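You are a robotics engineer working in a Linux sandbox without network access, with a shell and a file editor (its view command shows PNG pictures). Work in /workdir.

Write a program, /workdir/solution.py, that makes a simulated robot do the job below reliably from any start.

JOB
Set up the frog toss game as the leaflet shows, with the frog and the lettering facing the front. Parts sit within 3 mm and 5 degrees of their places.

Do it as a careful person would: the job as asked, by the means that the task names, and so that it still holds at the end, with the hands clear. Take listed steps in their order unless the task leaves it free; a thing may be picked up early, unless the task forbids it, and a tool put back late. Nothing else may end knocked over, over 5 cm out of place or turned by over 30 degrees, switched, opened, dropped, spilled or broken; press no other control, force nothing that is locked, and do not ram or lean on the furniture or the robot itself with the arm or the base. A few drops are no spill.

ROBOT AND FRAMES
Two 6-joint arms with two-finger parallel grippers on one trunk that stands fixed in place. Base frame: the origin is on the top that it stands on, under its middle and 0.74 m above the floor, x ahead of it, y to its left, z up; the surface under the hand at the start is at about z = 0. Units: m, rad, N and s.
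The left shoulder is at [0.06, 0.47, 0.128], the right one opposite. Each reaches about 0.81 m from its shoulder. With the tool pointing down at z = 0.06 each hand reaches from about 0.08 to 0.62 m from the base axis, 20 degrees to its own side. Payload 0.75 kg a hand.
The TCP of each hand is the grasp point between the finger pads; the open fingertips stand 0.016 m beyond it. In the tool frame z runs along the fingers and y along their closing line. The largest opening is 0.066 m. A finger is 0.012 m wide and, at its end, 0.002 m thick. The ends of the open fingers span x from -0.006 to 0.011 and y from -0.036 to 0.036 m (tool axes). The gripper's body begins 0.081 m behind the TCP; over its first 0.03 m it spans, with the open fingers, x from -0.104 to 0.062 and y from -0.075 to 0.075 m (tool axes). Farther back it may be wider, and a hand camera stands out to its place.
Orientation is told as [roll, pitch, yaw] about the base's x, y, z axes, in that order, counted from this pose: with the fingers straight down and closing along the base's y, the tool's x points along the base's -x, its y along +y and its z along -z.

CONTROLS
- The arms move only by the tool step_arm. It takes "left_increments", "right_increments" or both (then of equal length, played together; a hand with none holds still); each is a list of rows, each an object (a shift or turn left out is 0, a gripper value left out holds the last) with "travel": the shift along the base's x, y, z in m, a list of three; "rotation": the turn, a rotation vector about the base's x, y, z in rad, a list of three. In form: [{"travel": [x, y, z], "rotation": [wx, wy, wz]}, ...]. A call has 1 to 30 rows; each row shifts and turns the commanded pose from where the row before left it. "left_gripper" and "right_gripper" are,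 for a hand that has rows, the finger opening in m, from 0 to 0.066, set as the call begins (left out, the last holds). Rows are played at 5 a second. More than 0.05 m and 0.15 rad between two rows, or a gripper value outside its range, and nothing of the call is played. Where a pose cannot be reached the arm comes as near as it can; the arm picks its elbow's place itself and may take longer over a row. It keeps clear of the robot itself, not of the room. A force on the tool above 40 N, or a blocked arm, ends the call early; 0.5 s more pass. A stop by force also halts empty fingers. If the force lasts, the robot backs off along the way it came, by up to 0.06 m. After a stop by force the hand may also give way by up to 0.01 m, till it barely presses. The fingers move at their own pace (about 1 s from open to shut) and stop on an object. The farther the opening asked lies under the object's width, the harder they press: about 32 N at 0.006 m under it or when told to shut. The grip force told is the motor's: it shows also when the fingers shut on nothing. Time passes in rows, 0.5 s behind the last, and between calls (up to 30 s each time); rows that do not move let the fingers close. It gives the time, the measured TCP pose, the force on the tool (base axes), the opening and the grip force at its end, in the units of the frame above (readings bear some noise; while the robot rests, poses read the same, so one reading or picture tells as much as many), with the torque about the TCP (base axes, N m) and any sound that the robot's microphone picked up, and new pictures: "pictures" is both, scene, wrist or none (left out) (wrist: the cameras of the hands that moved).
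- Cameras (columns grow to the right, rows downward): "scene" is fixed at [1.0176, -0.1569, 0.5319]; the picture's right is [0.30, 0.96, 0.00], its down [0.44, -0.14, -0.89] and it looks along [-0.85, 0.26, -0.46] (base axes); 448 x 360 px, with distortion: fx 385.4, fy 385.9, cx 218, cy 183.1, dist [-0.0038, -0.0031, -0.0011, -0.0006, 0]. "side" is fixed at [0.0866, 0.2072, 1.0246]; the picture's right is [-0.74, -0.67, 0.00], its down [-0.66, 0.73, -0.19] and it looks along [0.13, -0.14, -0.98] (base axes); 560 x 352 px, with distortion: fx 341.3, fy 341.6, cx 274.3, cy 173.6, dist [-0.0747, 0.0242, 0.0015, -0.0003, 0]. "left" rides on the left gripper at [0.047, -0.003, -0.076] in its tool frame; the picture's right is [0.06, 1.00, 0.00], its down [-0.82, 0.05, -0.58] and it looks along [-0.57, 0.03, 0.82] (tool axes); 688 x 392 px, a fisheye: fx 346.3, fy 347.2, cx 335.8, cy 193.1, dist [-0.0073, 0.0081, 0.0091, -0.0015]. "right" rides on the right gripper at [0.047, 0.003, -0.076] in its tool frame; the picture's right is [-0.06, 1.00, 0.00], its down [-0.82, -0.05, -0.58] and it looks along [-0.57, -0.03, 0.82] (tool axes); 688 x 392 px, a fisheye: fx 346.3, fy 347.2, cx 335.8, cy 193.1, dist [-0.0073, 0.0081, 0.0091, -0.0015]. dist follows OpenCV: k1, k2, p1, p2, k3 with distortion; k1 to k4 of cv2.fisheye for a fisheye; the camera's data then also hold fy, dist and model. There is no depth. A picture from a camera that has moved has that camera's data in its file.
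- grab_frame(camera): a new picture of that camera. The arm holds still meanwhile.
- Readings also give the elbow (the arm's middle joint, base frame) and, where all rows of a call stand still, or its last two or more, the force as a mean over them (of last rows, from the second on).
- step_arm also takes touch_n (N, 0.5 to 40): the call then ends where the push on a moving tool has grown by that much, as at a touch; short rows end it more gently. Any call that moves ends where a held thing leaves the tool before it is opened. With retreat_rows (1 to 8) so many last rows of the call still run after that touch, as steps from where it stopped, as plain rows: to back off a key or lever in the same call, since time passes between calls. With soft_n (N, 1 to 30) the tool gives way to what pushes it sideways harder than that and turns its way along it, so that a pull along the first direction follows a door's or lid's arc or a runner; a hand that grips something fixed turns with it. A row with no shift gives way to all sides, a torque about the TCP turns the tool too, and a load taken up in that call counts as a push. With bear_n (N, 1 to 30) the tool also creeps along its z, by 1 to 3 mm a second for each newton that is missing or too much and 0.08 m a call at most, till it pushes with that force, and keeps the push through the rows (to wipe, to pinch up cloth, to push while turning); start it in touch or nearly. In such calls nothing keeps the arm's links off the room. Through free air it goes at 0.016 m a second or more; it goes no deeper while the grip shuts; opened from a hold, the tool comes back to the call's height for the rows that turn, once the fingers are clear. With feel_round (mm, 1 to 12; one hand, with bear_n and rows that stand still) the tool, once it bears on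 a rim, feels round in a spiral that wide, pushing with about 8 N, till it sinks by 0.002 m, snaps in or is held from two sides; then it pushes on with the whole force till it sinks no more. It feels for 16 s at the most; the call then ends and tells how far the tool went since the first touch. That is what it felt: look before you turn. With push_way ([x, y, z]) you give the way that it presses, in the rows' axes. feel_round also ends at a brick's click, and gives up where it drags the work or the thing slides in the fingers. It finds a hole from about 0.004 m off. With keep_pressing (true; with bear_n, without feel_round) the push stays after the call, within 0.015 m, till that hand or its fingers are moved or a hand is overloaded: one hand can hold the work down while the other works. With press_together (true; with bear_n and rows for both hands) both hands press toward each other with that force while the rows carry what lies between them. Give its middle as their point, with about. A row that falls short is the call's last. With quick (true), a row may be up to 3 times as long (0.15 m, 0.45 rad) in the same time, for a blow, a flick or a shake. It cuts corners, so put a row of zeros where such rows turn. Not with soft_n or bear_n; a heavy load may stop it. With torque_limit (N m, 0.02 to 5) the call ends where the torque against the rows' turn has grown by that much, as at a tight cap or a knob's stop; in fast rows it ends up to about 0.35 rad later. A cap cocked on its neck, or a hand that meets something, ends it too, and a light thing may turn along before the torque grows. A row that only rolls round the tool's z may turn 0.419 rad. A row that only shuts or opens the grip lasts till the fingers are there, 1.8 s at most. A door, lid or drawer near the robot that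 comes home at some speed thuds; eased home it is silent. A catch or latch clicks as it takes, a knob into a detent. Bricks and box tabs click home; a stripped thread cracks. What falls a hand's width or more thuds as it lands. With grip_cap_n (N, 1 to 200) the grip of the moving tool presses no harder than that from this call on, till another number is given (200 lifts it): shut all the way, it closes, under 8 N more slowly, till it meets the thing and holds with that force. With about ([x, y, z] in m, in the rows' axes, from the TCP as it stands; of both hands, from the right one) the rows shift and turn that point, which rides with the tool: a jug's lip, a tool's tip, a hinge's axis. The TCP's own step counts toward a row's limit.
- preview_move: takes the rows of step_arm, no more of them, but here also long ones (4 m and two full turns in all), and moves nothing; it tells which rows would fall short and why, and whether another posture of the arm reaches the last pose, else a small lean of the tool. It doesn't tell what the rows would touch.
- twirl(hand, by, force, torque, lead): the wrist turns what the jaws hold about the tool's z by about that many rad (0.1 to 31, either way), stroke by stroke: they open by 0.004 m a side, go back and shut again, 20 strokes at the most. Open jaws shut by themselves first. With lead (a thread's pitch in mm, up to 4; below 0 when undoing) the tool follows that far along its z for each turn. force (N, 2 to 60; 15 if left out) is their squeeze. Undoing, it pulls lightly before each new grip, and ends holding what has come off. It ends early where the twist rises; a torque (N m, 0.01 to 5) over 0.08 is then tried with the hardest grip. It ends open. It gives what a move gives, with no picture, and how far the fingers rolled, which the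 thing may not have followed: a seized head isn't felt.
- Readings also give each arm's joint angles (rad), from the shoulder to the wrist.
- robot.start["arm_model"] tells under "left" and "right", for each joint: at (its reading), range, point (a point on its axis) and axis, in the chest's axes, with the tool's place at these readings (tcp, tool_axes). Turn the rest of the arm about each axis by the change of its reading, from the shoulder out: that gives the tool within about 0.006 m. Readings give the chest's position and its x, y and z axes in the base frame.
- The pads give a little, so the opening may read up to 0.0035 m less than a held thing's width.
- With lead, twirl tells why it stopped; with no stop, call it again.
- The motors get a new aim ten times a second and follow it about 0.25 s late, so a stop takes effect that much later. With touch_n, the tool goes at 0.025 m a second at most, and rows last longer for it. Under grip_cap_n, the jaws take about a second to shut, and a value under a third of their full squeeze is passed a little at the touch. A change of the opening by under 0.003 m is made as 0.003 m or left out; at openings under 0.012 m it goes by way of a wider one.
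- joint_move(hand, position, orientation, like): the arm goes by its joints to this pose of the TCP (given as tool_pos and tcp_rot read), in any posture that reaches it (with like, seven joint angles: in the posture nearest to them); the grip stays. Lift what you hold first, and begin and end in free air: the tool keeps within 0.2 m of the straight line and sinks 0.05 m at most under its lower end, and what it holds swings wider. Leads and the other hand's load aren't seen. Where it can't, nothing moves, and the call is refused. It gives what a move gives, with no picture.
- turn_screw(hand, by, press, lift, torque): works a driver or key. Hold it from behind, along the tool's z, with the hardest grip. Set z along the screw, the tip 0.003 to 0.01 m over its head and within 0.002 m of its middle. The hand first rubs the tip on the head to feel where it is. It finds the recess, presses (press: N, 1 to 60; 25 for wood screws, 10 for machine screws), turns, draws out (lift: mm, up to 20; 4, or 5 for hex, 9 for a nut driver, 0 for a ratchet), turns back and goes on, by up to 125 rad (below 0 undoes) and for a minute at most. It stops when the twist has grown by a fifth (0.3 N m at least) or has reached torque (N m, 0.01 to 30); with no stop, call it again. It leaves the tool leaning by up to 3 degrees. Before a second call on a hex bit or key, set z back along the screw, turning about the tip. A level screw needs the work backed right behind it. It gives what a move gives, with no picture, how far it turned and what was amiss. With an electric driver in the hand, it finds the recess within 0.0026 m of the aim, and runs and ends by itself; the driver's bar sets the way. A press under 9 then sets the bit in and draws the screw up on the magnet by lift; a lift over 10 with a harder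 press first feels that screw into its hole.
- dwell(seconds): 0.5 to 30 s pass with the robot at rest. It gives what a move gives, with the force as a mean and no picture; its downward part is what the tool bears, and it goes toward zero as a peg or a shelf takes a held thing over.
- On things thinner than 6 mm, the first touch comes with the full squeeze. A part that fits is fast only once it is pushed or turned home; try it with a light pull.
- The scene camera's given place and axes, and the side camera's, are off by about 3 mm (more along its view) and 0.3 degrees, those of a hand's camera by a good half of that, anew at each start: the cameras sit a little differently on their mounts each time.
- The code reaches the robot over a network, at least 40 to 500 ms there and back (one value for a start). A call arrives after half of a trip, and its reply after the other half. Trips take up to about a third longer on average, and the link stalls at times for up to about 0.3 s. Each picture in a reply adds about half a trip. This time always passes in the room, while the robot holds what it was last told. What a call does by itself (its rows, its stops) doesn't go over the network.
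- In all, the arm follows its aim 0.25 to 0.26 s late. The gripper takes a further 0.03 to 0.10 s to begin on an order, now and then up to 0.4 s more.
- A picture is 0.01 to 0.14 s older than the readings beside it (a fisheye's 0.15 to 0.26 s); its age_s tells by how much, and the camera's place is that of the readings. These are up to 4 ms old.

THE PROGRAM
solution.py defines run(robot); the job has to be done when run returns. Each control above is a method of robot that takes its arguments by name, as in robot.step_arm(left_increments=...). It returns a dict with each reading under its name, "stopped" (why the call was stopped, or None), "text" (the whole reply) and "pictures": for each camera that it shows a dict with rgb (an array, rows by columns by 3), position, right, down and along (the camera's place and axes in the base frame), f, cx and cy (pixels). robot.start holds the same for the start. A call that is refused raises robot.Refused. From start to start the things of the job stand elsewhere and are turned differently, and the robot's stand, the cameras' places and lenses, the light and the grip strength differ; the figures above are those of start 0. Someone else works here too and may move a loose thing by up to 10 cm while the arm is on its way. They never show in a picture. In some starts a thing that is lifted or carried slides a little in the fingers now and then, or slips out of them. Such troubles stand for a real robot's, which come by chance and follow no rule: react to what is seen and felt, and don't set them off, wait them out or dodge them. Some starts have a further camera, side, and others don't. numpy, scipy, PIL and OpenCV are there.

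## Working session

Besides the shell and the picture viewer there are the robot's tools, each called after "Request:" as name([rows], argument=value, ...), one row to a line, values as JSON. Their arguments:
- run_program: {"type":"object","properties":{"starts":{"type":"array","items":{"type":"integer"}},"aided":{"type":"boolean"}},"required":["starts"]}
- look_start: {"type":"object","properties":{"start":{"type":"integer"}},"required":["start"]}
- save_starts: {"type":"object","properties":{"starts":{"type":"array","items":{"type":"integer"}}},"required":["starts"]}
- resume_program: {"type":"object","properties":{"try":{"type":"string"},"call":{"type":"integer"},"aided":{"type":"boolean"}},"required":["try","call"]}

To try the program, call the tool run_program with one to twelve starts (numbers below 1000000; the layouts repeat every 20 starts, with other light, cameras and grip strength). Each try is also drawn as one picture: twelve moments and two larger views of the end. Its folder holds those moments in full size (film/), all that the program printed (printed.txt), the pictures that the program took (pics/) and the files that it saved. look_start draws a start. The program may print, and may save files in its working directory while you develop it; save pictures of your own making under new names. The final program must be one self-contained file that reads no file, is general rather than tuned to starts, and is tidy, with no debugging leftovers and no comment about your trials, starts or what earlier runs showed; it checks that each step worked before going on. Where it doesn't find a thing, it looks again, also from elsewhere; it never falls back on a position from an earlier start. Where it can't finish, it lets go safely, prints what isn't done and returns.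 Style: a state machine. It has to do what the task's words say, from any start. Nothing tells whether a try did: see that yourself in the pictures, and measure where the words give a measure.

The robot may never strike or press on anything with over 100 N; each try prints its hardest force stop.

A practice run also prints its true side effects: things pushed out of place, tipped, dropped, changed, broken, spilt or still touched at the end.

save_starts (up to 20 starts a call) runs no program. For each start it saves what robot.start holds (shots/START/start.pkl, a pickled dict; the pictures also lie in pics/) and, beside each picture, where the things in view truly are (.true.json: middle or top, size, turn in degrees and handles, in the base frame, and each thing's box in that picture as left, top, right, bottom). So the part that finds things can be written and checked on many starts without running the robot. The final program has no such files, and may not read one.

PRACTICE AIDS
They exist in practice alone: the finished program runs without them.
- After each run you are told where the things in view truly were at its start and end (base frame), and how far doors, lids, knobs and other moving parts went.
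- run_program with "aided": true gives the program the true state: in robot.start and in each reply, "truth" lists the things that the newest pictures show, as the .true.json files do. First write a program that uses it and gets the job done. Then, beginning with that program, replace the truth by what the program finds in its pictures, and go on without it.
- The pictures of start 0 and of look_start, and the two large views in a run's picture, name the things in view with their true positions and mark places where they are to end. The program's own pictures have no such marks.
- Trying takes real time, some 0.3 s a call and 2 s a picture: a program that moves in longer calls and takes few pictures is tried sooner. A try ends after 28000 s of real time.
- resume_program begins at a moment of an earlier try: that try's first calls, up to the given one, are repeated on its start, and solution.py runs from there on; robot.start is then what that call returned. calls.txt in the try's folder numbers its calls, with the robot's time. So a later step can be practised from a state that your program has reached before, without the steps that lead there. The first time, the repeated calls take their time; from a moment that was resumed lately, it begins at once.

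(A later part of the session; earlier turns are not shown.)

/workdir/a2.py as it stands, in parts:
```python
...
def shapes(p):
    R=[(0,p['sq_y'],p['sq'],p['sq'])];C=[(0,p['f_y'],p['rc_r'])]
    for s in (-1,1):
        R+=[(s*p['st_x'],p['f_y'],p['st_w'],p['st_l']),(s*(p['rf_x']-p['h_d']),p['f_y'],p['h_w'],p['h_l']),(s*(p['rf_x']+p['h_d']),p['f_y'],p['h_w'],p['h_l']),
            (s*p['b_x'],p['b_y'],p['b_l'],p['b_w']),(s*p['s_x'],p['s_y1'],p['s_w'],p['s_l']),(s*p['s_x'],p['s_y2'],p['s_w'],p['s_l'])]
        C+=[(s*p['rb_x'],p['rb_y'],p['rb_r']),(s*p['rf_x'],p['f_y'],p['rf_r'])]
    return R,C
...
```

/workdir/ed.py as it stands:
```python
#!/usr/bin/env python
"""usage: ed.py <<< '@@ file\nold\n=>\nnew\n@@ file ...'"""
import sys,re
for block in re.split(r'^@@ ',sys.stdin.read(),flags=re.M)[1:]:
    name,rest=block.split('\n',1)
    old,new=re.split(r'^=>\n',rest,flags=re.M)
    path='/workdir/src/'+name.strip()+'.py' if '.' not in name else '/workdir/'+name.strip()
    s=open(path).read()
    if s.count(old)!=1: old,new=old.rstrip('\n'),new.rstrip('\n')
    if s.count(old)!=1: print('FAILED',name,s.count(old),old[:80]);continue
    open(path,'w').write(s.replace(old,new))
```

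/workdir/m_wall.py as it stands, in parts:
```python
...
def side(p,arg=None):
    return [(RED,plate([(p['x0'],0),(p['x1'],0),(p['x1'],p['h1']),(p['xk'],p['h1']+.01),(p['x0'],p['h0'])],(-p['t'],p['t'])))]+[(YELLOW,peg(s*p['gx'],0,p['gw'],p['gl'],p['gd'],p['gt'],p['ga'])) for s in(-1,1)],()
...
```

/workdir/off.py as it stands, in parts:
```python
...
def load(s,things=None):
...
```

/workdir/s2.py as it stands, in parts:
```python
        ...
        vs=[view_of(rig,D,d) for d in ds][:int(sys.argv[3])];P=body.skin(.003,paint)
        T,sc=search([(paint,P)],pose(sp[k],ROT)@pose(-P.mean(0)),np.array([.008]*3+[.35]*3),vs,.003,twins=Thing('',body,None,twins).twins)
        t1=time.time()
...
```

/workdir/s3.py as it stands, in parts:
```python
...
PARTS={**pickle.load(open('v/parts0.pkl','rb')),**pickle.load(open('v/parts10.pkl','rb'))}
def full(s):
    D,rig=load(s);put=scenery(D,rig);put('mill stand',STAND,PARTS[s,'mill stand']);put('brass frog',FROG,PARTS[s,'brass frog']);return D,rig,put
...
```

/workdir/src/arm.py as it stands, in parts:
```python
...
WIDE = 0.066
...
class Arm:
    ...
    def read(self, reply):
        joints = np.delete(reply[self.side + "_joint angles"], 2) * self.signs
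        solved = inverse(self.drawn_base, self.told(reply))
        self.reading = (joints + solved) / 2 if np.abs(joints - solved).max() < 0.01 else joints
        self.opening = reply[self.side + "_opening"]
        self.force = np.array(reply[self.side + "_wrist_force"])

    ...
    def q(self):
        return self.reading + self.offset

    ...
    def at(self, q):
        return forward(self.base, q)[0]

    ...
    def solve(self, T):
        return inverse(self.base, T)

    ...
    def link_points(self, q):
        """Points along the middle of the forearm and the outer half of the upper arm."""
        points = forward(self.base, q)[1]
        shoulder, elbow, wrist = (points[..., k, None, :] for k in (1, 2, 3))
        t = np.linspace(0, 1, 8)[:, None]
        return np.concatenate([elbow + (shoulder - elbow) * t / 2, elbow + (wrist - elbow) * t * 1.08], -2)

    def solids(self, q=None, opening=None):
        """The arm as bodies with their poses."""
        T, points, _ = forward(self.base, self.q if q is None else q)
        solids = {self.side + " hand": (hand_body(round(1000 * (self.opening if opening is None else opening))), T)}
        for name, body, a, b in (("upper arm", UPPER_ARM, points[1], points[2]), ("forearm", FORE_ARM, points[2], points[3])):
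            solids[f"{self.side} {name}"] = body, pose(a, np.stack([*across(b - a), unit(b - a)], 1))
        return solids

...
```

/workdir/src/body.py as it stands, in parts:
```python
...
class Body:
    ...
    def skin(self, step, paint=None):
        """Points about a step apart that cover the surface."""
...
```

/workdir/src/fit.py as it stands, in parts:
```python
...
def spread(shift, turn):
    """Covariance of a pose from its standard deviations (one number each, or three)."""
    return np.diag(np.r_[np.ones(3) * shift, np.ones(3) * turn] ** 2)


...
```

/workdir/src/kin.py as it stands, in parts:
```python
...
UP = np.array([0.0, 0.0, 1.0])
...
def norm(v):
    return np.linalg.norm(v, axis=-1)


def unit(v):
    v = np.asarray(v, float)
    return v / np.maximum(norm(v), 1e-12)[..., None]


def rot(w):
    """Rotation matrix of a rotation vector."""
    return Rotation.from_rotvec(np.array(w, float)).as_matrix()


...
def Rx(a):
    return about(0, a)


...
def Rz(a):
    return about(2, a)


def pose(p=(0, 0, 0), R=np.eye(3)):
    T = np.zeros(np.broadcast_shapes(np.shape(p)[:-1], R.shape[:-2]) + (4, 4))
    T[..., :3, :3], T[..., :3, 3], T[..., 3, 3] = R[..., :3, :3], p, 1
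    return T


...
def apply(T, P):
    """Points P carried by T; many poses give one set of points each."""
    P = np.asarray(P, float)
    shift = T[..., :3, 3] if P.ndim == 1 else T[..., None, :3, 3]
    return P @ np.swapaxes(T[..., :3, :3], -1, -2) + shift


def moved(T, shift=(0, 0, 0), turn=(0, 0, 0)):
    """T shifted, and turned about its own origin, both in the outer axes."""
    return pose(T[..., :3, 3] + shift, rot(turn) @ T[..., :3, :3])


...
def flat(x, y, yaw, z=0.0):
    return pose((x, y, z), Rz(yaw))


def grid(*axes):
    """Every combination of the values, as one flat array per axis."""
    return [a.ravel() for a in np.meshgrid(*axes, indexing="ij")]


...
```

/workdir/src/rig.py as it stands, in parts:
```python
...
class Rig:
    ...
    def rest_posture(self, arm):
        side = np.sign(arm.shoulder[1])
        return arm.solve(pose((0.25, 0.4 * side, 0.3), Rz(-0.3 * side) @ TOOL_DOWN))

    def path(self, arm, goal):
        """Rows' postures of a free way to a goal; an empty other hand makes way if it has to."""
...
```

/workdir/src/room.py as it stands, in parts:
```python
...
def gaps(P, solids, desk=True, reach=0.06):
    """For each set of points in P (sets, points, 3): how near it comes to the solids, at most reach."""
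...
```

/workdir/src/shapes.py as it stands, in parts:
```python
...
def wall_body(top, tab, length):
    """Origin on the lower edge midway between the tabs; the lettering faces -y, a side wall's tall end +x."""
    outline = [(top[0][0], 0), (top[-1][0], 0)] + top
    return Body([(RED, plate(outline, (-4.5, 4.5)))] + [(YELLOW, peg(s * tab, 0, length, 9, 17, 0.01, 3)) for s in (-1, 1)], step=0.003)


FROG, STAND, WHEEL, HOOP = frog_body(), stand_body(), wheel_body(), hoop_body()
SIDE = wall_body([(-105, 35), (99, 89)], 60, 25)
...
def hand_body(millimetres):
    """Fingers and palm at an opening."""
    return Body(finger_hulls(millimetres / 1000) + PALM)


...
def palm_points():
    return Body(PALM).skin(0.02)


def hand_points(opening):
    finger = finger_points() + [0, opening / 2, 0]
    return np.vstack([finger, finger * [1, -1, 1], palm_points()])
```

View /workdir/v/m_side.png

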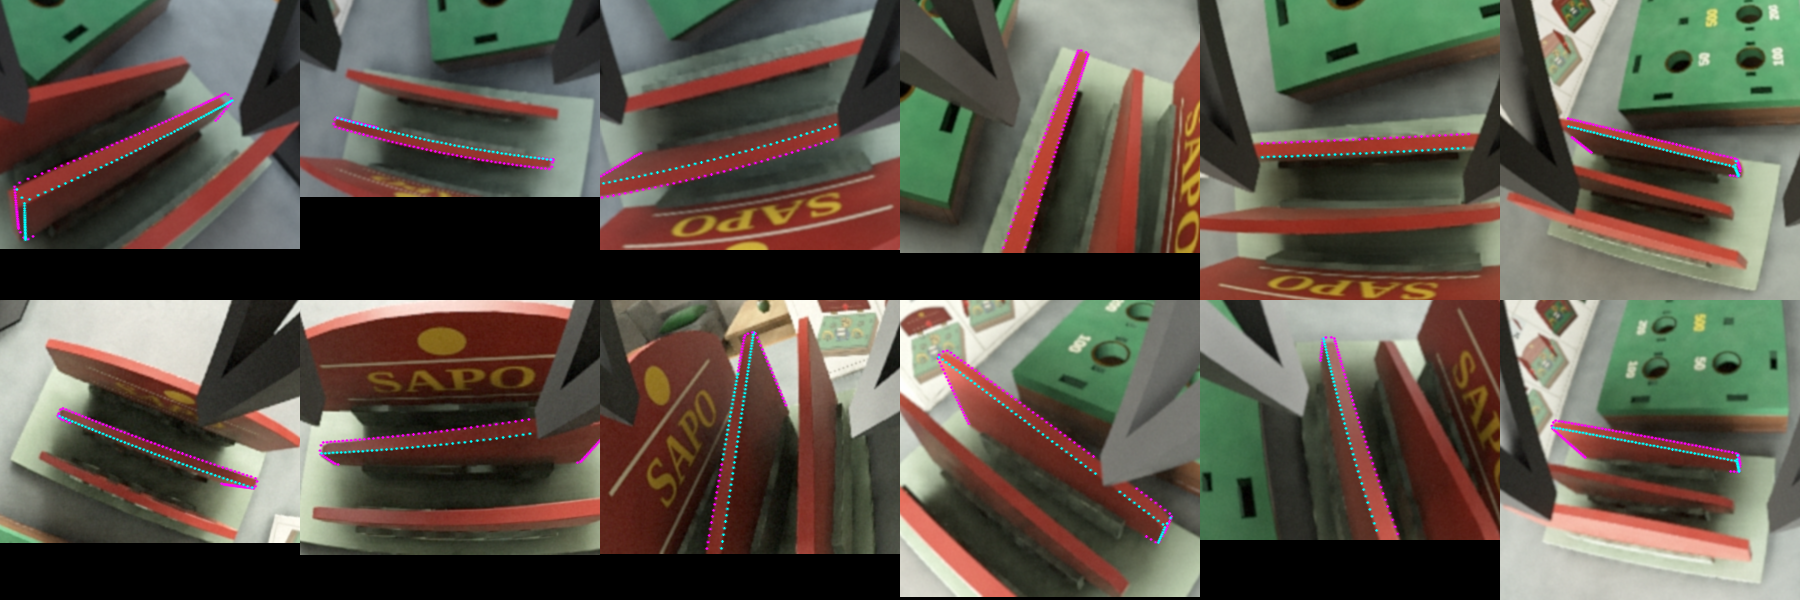

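```bash
cd /workdir && python - <<'E'
import json
for s in (0,3):
    t=json.load(open(f'shots/{s}/pics/000_side.true.json')) if __import__('os').path.exists(f'shots/{s}/pics/000_side.true.json') else None
    if t is None: continue
    for x in (t if isinstance(t,list) else t.get('things',t)): print(json.dumps(x)[:330])
    break
E
```

```text
{"name": "game table", "centre": [0.277, 0.105, 0.031], "size": [0.28, 0.24, 0.062], "yaw": -74.0, "tilt": 0, "foot_top_z": [0.0, 0.062], "box": [189, 116, 307, 230]}
{"name": "back wall", "centre": [0.32, 0.41, 0.083], "size": [0.262, 0.009, 0.147], "yaw": 0.0, "tilt": 0, "foot_top_z": [0.009, 0.156], "box": [123, 203, 173, 257]}
{"name": "side wall", "centre": [0.317, 0.36, 0.062], "size": [0.204, 0.009, 0.106], "yaw": 0.0, "tilt": 0, "foot_top_z": [0.009, 0.115], "box": [145, 197, 202, 244]}
{"name": "side wall", "centre": [0.317, 0.31, 0.062], "size": [0.204, 0.009, 0.106], "yaw": 0.0, "tilt": 0, "foot_top_z": [0.009, 0.115], "box": [157, 183, 191, 216]}
{"name": "brass frog", "centre": [0.451, -0.199, 0.024], "size": [0.046, 0.056, 0.072], "yaw": 91.0, "tilt": 76, "foot_top_z": [-0.012, 0.059], "box": [263, 56, 283, 68]}
{"name": "hoop", "centre": [0.34, -0.277, 0.038], "size": [0.056, 0.014, 0.058], "yaw": -98.0, "tilt": 0, "foot_top_z": [0.009, 0.067], "box": [308, 59, 325, 78]}
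{"name": "hoop", "centre": [0.256, -0.265, 0.038], "size": [0.056, 0.014, 0.058], "yaw": -98.0, "tilt": 0, "foot_top_z": [0.009, 0.067], "box": [326, 79, 344, 97]}
{"name": "mill stand", "centre": [0.253, -0.149, 0.037], "size": [0.062, 0.052, 0.06], "yaw": 110.0, "tilt": 26, "foot_top_z": [-0.004, 0.077], "box": [302, 100, 324, 127]}
{"name": "mill wheel", "centre": [0.168, -0.209, 0.023], "size": [0.028, 0.028, 0.072], "yaw": -145.0, "tilt": 90, "foot_top_z": [0.009, 0.037], "box": [335, 111, 353, 127]}
{"name": "target board", "centre": [0.257, -0.222, 0.015], "size": [0.17, 0.27, 0.029], "yaw": -98.0, "tilt": 0, "foot_top_z": [0.0, 0.029], "box": [277, 56, 373, 149]}
{"name": "frog game leaflet", "centre": [0.604, 0.072, 0.133], "size": [0.42, 0.193, 0.265], "yaw": -95.0, "tilt": 0, "foot_top_z": [0.0, 0.265], "box": [75, -10, 251, 163]}
{"name": "wall board", "centre": [0.32, 0.36, 0.021], "size": [0.15, 0.29, 0.041], "yaw": -90.0, "tilt": 0, "foot_top_z": [0.0, 0.041], "box": [135, 174, 235, 247]}
```

```bash
cd /workdir
./ed.py <<'E'
@@ shapes
BACK = wall_body([(32.75 * k, 130 - 2.2 * k * k) for k in range(-4, 5)], 70, 30)
=>
BACK = wall_body([(32.75 * k, (130, 127.7, 120.9, 108.8, 91.2)[abs(k)]) for k in range(-4, 5)], 70, 30)
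@@ shapes
    fine, coarse = finger.skin(0.005), finger.skin(0.012)
    return np.vstack([fine[fine[:, 2] > -0.02], coarse[coarse[:, 2] <= -0.02]])
=>
    fine, coarse = finger.skin(0.004), finger.skin(0.01)
    return np.vstack([fine[fine[:, 2] > -0.015], coarse[coarse[:, 2] <= -0.015]])
@@ room
    """Something on the desk. A part also has a place on the table, and turns that leave it looking the same."""

    def __init__(self, name, body, place=None, twins=()):
        self.name, self.body, self.place = name, body, place
        self.twins = [np.eye(4)] + [pose(R=R) for R in twins]
        self.paint = body.paints[0]
        self.T = None
        self.doubt = spread(0.003, 0.03)
=>
    """Something on the desk, with its pose once that is known, and the turns that leave it looking the same."""

    def __init__(self, name, body, twins=()):
        self.name, self.body = name, body
        self.twins = [np.eye(4)] + [pose(R=R) for R in twins]
        self.paint = body.paints[0]
        self.T = None
E
sed -i "s/Thing('',body,None,twins)/Thing('',body,twins)/" s2.py
cat > src/parts.py <<'E'


# ---------------------------------------------------------------- the parts, their places, and where to pinch them

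BITE = np.array([0.005, 0, 0.014])


def pinch(centre, axis, width, cost=0.0, toward=None, within=90):
    """Grasps (tool pose, width, cost) that bite at a point and close along an axis, from all sides or from near one."""
    y = unit(axis)
    first = unit(toward) if toward is not None else np.eye(3)[np.argmin(np.abs(y) + [0.2, 0.1, 0])]
    grasps = []
    for turn in np.radians(np.arange(-180, 180, 15) if toward is None else np.arange(-within, within + 1, 15)):
        z = rot(y * turn) @ first
        for closing in (y, -y):
            R = np.stack([np.cross(closing, z), closing, z], 1)
            grasps.append((pose(np.array(centre) / 1000 - R @ BITE, R), width / 1000, cost))
    return grasps


X, Y, Z = np.eye(3)


def frog_grasps():
    grasps = [g for y in (-10, 2, 14) for g in pinch((0, y, 3.6), X, 44.4, abs(y) / 40)]
    grasps += [g for x in (-14, 0, 14) for g in pinch((x, 1.9, 3.6), Y, 46.6, 0.2 + abs(x) / 40)]
    return grasps + pinch((0, 0, -9), X, 14, 0.3) + pinch((0, 0, -9), Y, 14, 0.3)


def stand_grasps():
    grasps = []
    for s in (-1, 1):
        for z in (16, 27):
            grasps += pinch((28 * s, 0, z), Y, 18) + pinch((28 * s, 0, z), X, 5.8, 0.3)
        grasps += pinch((28 * s, 0, -6), Y, 12, 0.6) + pinch((0, 22 * s, 1.9), Z, 3.8, 1, -s * Y, 60)
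    return grasps + pinch((0, 0, 1.9), Y, 51.8, 1.5)


def wheel_grasps():
    grasps = []
    for quarter in np.arange(4) * np.pi / 2:
        R, blade = Rx(quarter), Rx(quarter + np.pi / 4)
        grasps += pinch(R @ (0, 0, 7), R @ Y, 27.5, 0, -R @ Z, 60) + pinch(blade @ (0, 0, 12), blade @ Y, 1.8, 0.8, -blade @ Z, 45)
        grasps += [g for s in (-1, 1) for g in pinch((29 * s, 0, 0), R @ Y, 4.6, 1.5, -s * X, 90) if quarter < 3]
    return grasps


def hoop_grasps():
    grasps = [g for a in np.radians([30, 60, 90, 120, 150])
              for g in pinch((22.5 * np.cos(a), 0, 15.9 + 22.5 * np.sin(a)), Y, 14, 0.5 * abs(np.cos(a)))]
    grasps += [g for s in (-1, 1) for g in pinch((24 * s, 0, 9), X, 8, 1) + pinch((24 * s, 0, 8), Y, 14, 0.8)]
    return grasps + pinch((0, 0, 9), X, 56, 0.8)


def wall_grasps(height, middle, tab, length):
    """height gives the top edge along x; middle is where the weight hangs."""
    grasps = [g for x in middle + np.array([-50, -25, 0, 25, 50]) for g in pinch((x, 0, height(x) - 24), Y, 9, 0, -Z, 60)]
    grasps += pinch((middle, 0, 22), Y, 9, 0.5, Z, 45)
    return grasps + [g for s in (-1, 1) for g in pinch((s * tab, 0, -8), X, length, 2, Z, 90)]


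class Part(Thing):
    """A piece of the game: the places on the table (in its frame) where it may go, and how it gets there.

    depth is how far it is lowered once it has met its slots; lead_in is how far it is held aside on the way down.
    """

    def __init__(self, name, body, grasps, places, depth, twins=(), lead_in=(0, 0, 0)):
        super().__init__(name, body, twins)
        self.places, self.depth, self.lead_in = places, depth, np.array(lead_in)
        self.place, self.seated = None, False
        self.weight_at = body.skin(0.004).mean(0)
        G, widths, costs = (np.array(column) for column in zip(*grasps))
        clear = [gaps(apply(g, hand_points(w + 0.002))[None], [(body, np.eye(4))], desk=False)[0] > 0 for g, w in zip(G, widths)]
        self.grasps, self.widths, self.costs = G[clear], widths[clear], costs[clear]


def parts_in_order():
    """The leaflet's steps."""
    half = [Rz(np.pi)]
    spins = [Rz(b) @ Rx(a * np.pi / 2) for a in range(4) for b in (0, np.pi)][1:]
    hoop_places = [flat(x, -0.048, 0) for x in (-0.078, 0.078)]
    side_places = [flat(x, 0, np.pi / 2) for x in (-0.126, 0.126)]
    side_grasps = wall_grasps(lambda x: 62.8 + 0.265 * x, 12, 60, 25)
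    return [Part("frog", FROG, frog_grasps(), [flat(0, 0.045, 0)], 0.0182),
            Part("mill stand", STAND, stand_grasps(), [flat(0, -0.048, 0)], 0.0142, half),
            Part("mill wheel", WHEEL, wheel_grasps(), [flat(0, -0.048, 0, 0.0357)], 0.015, spins),
            *[Part(f"{nth} hoop", HOOP, hoop_grasps(), hoop_places, 0.014, half) for nth in ("first", "second")],
            Part("back wall", BACK, wall_grasps(lambda x: 130 - x * x / 460, 0, 70, 30), [flat(0, 0.104, 0)], 0.017),
            *[Part(f"{nth} side wall", SIDE, side_grasps, side_places, 0.017, lead_in=(0, -0.012, 0)) for nth in ("first", "second")]]
E
cat > src/plan.py <<'E'


# ---------------------------------------------------------------- choosing grasps

BACK_OFF = 0.035
LIFT = 0.045


class Choice:
    """A way to take a part: with which arm and grasp, how wide to open, and what it costs."""

    def __init__(self, arm, grasp, width, opening, cost):
        self.arm, self.grasp, self.width, self.opening, self.cost = arm, grasp, width, opening, cost


class Planner:
    """Chooses how to take a part so that it can be put in its place, if need be by way of the other hand."""

    def __init__(self, room):
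        self.room, self.table = room, room.things["game table"]
        spots_in_air = np.stack(grid((0.24, 0.33), (-0.1, 0, 0.1), (0.17, 0.23, 0.3)), 1)
        turns = np.vstack([Rz(np.arange(24) * np.pi / 12), Rotation.random(400, random_state=0).as_matrix()])
        self.meetings = pose(spots_in_air[:, None], turns[None]).reshape(-1, 4, 4)

    @staticmethod
    def strain(part, T, G):
        """A cost for the part's weight twisting it round the line between the fingertips."""
        lever = np.cross(part.weight_at - apply(G, BITE), G[..., :3, 1])
        return 20 * np.abs(np.sum(T[..., 2, :3] * lever, -1))

    def access(self, arm, part, T, G, widths, lift, alone=True):
        """For grasps of a part at a pose: the cost of getting in and out (inf if there is no way), and the best openings."""
        tools = T @ G
        stops = np.stack([tools @ pose(-back * UP) for back in (0, 0.007, 0.018, BACK_OFF)] + [moved(tools, lift)])
        Q = arm.solve(stops)
        slack = arm.slack(Q).min(0)
        able = np.flatnonzero((slack > 0.03) & (np.abs(Q - Q[0]).max((0, 2)) < 0.7))
        obstacles = self.room.obstacles(arm, [part], alone)
        able = able[self.room.link_gap(arm, Q[0, able], obstacles) > 0.02] if len(able) else able
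        gap, openings = np.zeros(len(G)), widths.copy()
        for width in np.unique(widths[able]):
            some = able[widths[able] == width]
            some = some[gaps(apply(tools[some], hand_points(width)), obstacles, reach=0.01) > 0.0005]
            some = some[gaps(apply(tools[some], palm_points()), obstacles, reach=0.01) > 0.006] if len(some) else some
            for opening in np.minimum(width + np.array([0.008, 0.013, 0.02]), WIDE) if len(some) else ():
                points = hand_points(opening)
                round_it = gaps(apply(stops[:4, some].reshape(-1, 4, 4), points), obstacles, reach=0.012).reshape(4, -1).min(0)
                itself = gaps(apply(stops[:4, some].reshape(-1, 4, 4), points), [(part.body, T)], False, 0.012).reshape(4, -1).min(0)
                here = 1 / (1 / np.maximum(round_it, 1e-6) + 0.7 / np.maximum(itself, 1e-6))
                openings[some] = np.where(here > gap[some], opening, openings[some])
                gap[some] = np.maximum(here, gap[some])
        cost = 0.003 / np.maximum(gap, 1e-6) + 4 * np.maximum(0.25 - slack, 0) + self.strain(part, T, G)
        return np.where(gap > 0.0006, cost, np.inf), openings

    def placing(self, arm, part, G, widths):
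        """For each grasp: the cost of putting the part in its place, the twin of the place to use, and the opening."""
        lift = (part.depth + 0.02) * UP + self.table.T[:3, :3] @ part.lead_in
        options = []
        for twin in part.twins:
            T = moved(self.table.T @ part.place @ twin, 0.002 * UP)
            cost, openings = self.access(arm, part, T, G, widths, lift)
            off_centre = norm((apply(T @ G, BITE) - T[:3, 3])[:, :2])
            options.append((cost + 1.5 * (1 + (T @ G)[:, 2, 2]) + 10 * off_centre, openings))
        costs, openings = (np.array(column) for column in zip(*options))
        best, each = costs.argmin(0), np.arange(len(G))
        return costs[best, each], best, openings[best, each]

    def choices(self, arm, part, costs, openings, count):
        order = np.argsort(costs)[:count]
        return [Choice(arm, part.grasps[k], part.widths[k], openings[k], costs[k]) for k in order if np.isfinite(costs[k])]

    def takers(self, arm, part, for_place=True):
        """Grasps with which an arm might receive a part, the best first."""
        costs = part.costs + (self.placing(arm, part, part.grasps, part.widths)[0] if for_place else 0)
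        return self.choices(arm, part, costs, np.minimum(part.widths + 0.016, WIDE), 60 if for_place else 400)

    def picks(self, part, arms):
        """Ways to take a part from where it is, the best first."""
        held = any(arm.load is part for arm in self.room.arms)
        direct, first_steps = [], []
        for arm in arms:
            costs, openings = self.access(arm, part, part.T, part.grasps, part.widths, (not held) * LIFT * UP, not held)
            costs += part.costs
            first_steps += self.choices(arm, part, costs, openings, 30)
            able = np.isfinite(costs)
            if able.any():
                costs[able] += self.placing(arm, part, part.grasps[able], part.widths[able])[0]
                direct += self.choices(arm, part, costs, openings, 6)
        first_steps.sort(key=lambda choice: choice.cost)
        by_two, takers = [], {}
        for choice in first_steps if not (held and direct) else ():
            if len(by_two) == 3 or any(other.cost < choice.cost + 4.5 for other in direct):
                break
            other = self.room.other(choice.arm)
            takers.setdefault(other, None)
            takers[other] = takers[other] or self.takers(other, part)
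            meeting = self.meeting(part, choice, takers[other])
            if meeting:
                by_two.append(Choice(choice.arm, choice.grasp, choice.width, choice.opening, choice.cost + meeting[1] + 2))
        return sorted(direct + by_two, key=lambda choice: choice.cost) or first_steps[:6]

    def comfort(self, part, choice):
        """The cost of holding a part so at each of the meeting poses, and the postures."""
        tools = self.meetings @ pose(-part.weight_at) @ choice.grasp
        Q, Q_back = choice.arm.solve(tools), choice.arm.solve(tools @ pose(-BACK_OFF * UP))
        slack = np.minimum(choice.arm.slack(Q), choice.arm.slack(Q_back))
        cost = 3 * np.maximum(0.4 - slack, 0) + self.strain(part, self.meetings, choice.grasp) + 2 * tools[:, 2, 3] - 0.4
        return np.where((slack > 0.08) & (np.abs(Q - Q_back).max(1) < 0.7), cost, np.inf), Q

    def meeting(self, part, giver, takers):
        """The giver's best posture for a hand-over to one of the takers, and the cost from there on; or None."""
        room, found = self.room, []
        given, Q = self.comfort(part, giver)
        holding = [(hand_body(round(1000 * opening)), giver.grasp @ pose(-back * UP))
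                   for opening, back in ((giver.width, 0), (giver.width + 0.012, 0), (giver.width + 0.012, 0.02))]
        for taker in takers:
            if len(found) == 3:
                break
            stops = taker.grasp @ pose(-np.outer((0, 0.015, BACK_OFF), UP))
            apart = gaps(apply(stops, hand_points(taker.opening)), holding, False, 0.015).min()
            if apart < 0.004:
                continue
            taken, P = self.comfort(part, taker)
            best = np.argsort(given + taken)[:40]
            best = best[np.isfinite((given + taken)[best])]
            if len(best):
                for choice, postures in ((giver, Q), (taker, P)):
                    best = best[room.gap(choice.arm, postures[best], WIDE, [part], alone=True, loaded=False) > 0.03] if len(best) else best
            for k in best:
                T = self.meetings[k] @ pose(-part.weight_at)
                ends = (giver.arm, Q[k]), (taker.arm, P[k])
                if (gaps(apply(T, part.points)[None], room.solids([part]).values())[0] > 0.03
                        and all(room.link_gap(a, q[None], [(part.body, T), *b.solids(p, WIDE).values()])[0] > 0.03 for (a, q), (b, p) in (ends, ends[::-1]))):
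                    found.append((Q[k], taker.cost + given[k] + taken[k] + 0.008 / apart))
                    break
        return min(found, key=lambda option: option[1], default=None)
E
./ed.py <<'E'
@@ room
        hand = gaps(apply(arm.at(Q), points), obstacles)
        links = gaps(arm.link_points(Q), [s for s in obstacles if s is not self.fixed[arm.side + " base"]], reach=0.1)
        return np.minimum(hand, links - 0.04)
=>
        return np.minimum(gaps(apply(arm.at(Q), points), obstacles), self.link_gap(arm, Q, obstacles))

    def link_gap(self, arm, Q, obstacles):
        return gaps(arm.link_points(Q), [s for s in obstacles if s is not self.fixed[arm.side + " base"]], reach=0.1) - 0.04
E
cat > p1.py <<'E'
from s3 import *
PARTS.update({**pickle.load(open('v/wheel0.pkl','rb')),**pickle.load(open('v/wheel10.pkl','rb'))})
exec(''.join(open('/workdir/src/'+f+'.py').read() for f in ('parts','plan')))
t0=time.time();parts=parts_in_order();print([len(p.grasps) for p in parts],len(hand_points(0)),time.time()-t0)
def setup(s):
    D,rig,put=full(s);room=rig.room;th=room.things;del room.fixed['unseen']
    for p,n in zip(parts,('brass frog','mill stand',None,'target board0','target board1','wall board0','wall board1','wall board2')):
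        p.T=th.pop(n).T if n else PARTS[s,'mill wheel'];p.place=None
        if n=='brass frog': p.T=p.T@pose((0,-.0018,0))
    for p in parts: th[p.name]=p
    for a in rig.arms: a.reading=rig.rest_posture(a)-a.offset;a.goal=a.q
    return D,rig
if __name__=='__main__':
  for s in range(int(sys.argv[1]),int(sys.argv[2])):
    D,rig=setup(s);pl=Planner(rig.room);out=f'{s:2d}';t0=time.time();TT=pl.table.T
    for p in parts:
        p.place=max((q for q in p.places if not any(o.place is q for o in parts)),key=lambda q:norm((TT@q)[:3,3]-p.centre))
        C=pl.picks(p,rig.arms)
        if not C: out+=' | NONE'
        else:
            c=C[0];cost,tw,op=pl.placing(c.arm,p,c.grasp[None],np.array([c.width]))
            tilt=lambda T:np.degrees(np.arccos(-(T@c.grasp)[2,2]))
            out+=f' | {c.arm.side[0]} w{c.width*1e3:.0f} {c.cost:.1f} {tilt(p.T):.0f}>'+(f'{tilt(TT@p.place@p.twins[tw[0]]):.0f}' if cost[0]<c.cost-.5 else 'HO' if c.cost>4 else '??')
        p.T=TT@p.place
    print(out,f'{time.time()-t0:.0f}s',flush=True)
E
export OMP_NUM_THREADS=1; (python p1.py 0 10 > v/o1.txt 2>&1 &  python p1.py 10 20 > v/o2.txt 2>&1; wait); cat v/o1.txt v/o2.txt
```

```text
[296, 352, 208, 452, 452, 150, 146, 146] 783 1.11287522315979
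 0 | r w44 6.3 29>HO | r w6 1.7 11>15 | r w28 1.2 15>15 | r w14 1.4 45>?? | r w14 0.9 0>?? | l w9 1.0 0>?? | l w9 1.2 15>15 | l w9 1.2 15>15 6s
 1 | r w47 4.8 4>HO | r w6 1.5 9>0 | r w28 1.1 0>0 | r w14 1.0 15>?? | r w14 0.9 0>?? | l w9 1.2 30>?? | l w9 5.8 0>HO | l w9 1.2 0>0 7s
 2 | r w44 7.0 38>HO | r w4 5.0 37>HO | r w28 1.1 0>0 | r w14 1.0 15>?? | r w14 0.9 0>?? | l w9 1.0 0>?? | l w9 1.1 0>0 | l w9 5.2 45>HO 7s
 3 | r w44 5.0 30>30 | r w6 1.5 0>0 | r w28 1.2 15>15 | r w14 1.1 30>?? | r w14 0.9 0>?? | l w9 1.2 30>?? | l w9 2.2 45>45 | l w9 1.1 0>0 5s
 4 | r w47 4.8 17>HO | r w4 5.4 22>HO | r w28 1.2 15>15 | r w14 1.4 45>?? | r w14 0.9 0>?? | l w9 1.0 0>?? | l w9 5.2 45>HO | l w9 1.1 0>0 7s
 5 | r w47 4.9 17>HO | r w6 2.0 45>45 | r w28 1.3 30>30 | r w14 1.4 45>?? | r w14 1.0 15>?? | l w9 1.0 15>?? | l w9 1.3 30>30 | l w9 1.1 0>0 6s
 6 | r w44 2.6 15>15 | l w6 1.5 9>0 | r w28 1.1 0>0 | r w14 0.9 0>?? | r w14 1.0 15>?? | l w9 1.0 0>?? | l w9 1.1 0>0 | l w9 1.1 0>0 7s
 7 | r w47 4.8 17>HO | l w6 1.8 24>30 | l w28 2.3 45>45 | l w14 3.9 60>60 | r w56 4.0 45>45 | l w9 1.0 15>?? | l w9 1.1 0>0 | l w9 1.2 15>15 5s
 8 | r w44 6.4 45>HO | l w6 1.8 19>15 | r w28 1.3 30>30 | r w14 1.4 45>?? | r w14 1.0 15>?? | l w9 1.0 15>?? | l w9 1.2 15>15 | l w9 1.1 0>0 6s
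 9 | r w44 2.2 15>15 | r w6 1.5 0>0 | r w28 1.1 0>0 | r w14 1.1 30>?? | r w14 0.9 0>?? | l w9 1.0 0>?? | l w9 3.3 45>45 | l w9 1.3 30>30 6s
[296, 352, 208, 452, 452, 150, 146, 146] 783 1.1639573574066162
10 | r w44 3.8 31>30 | r w4 5.8 22>HO | r w28 1.2 15>15 | r w14 1.1 30>?? | r w14 0.9 0>?? | l w9 1.2 30>?? | l w9 3.2 60>60 | l w9 1.1 0>0 7s
11 | r w44 6.5 14>HO | r w6 1.5 0>0 | r w28 1.2 15>15 | r w14 1.1 30>?? | r w14 0.9 0>?? | l w9 1.2 30>?? | l w9 5.2 15>HO | l w9 1.1 0>0 7s
12 | r w47 5.3 17>HO | r w4 5.7 26>HO | r w28 1.2 15>15 | r w14 1.1 30>?? | r w14 0.9 0>?? | l w9 5.1 15>HO | l w9 1.1 0>0 | l w9 1.2 15>15 7s
13 | r w44 1.9 0>0 | r w6 1.6 3>0 | r w28 1.2 15>15 | r w14 1.3 30>?? | r w14 0.9 0>?? | l w9 1.0 15>?? | l w9 1.5 15>15 | l w9 1.1 0>0 5s
14 | r w44 3.3 15>15 | r w6 1.7 31>30 | r w28 1.3 30>30 | r w14 2.0 45>?? | r w14 1.0 15>?? | l w9 1.0 15>?? | l w9 5.2 30>HO | l w9 1.1 0>0 7s
15 | r w47 4.8 4>HO | r w6 1.7 30>30 | l w28 1.5 45>45 | l w14 3.2 60>60 | r w56 4.0 45>45 | l w9 1.0 15>?? | l w9 1.1 0>0 | l w9 1.1 0>0 6s
16 | r w47 4.8 13>HO | r w6 1.7 30>30 | r w28 2.6 30>30 | r w14 1.4 45>?? | r w14 0.9 0>?? | l w9 1.0 0>?? | l w9 1.1 0>0 | l w9 1.3 30>30 6s
17 | r w44 1.8 0>0 | r w6 1.6 15>15 | r w28 1.3 30>30 | r w14 1.4 45>?? | r w14 0.9 0>?? | l w9 5.2 30>HO | l w9 1.2 15>15 | l w9 1.1 0>0 6s
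18 | r w14 5.3 58>HO | l w6 1.6 19>15 | r w28 1.3 30>30 | r w14 1.4 45>?? | r w14 0.9 0>?? | l w9 1.0 0>?? | l w9 1.2 15>15 | l w9 1.1 0>0 5s
19 | r w44 2.8 15>15 | r w4 5.4 27>HO | r w28 1.2 15>15 | r w14 1.1 30>?? | r w14 0.9 0>?? | l w9 1.0 0>?? | l w9 1.3 30>30 | l w9 1.1 0>0 7s
```

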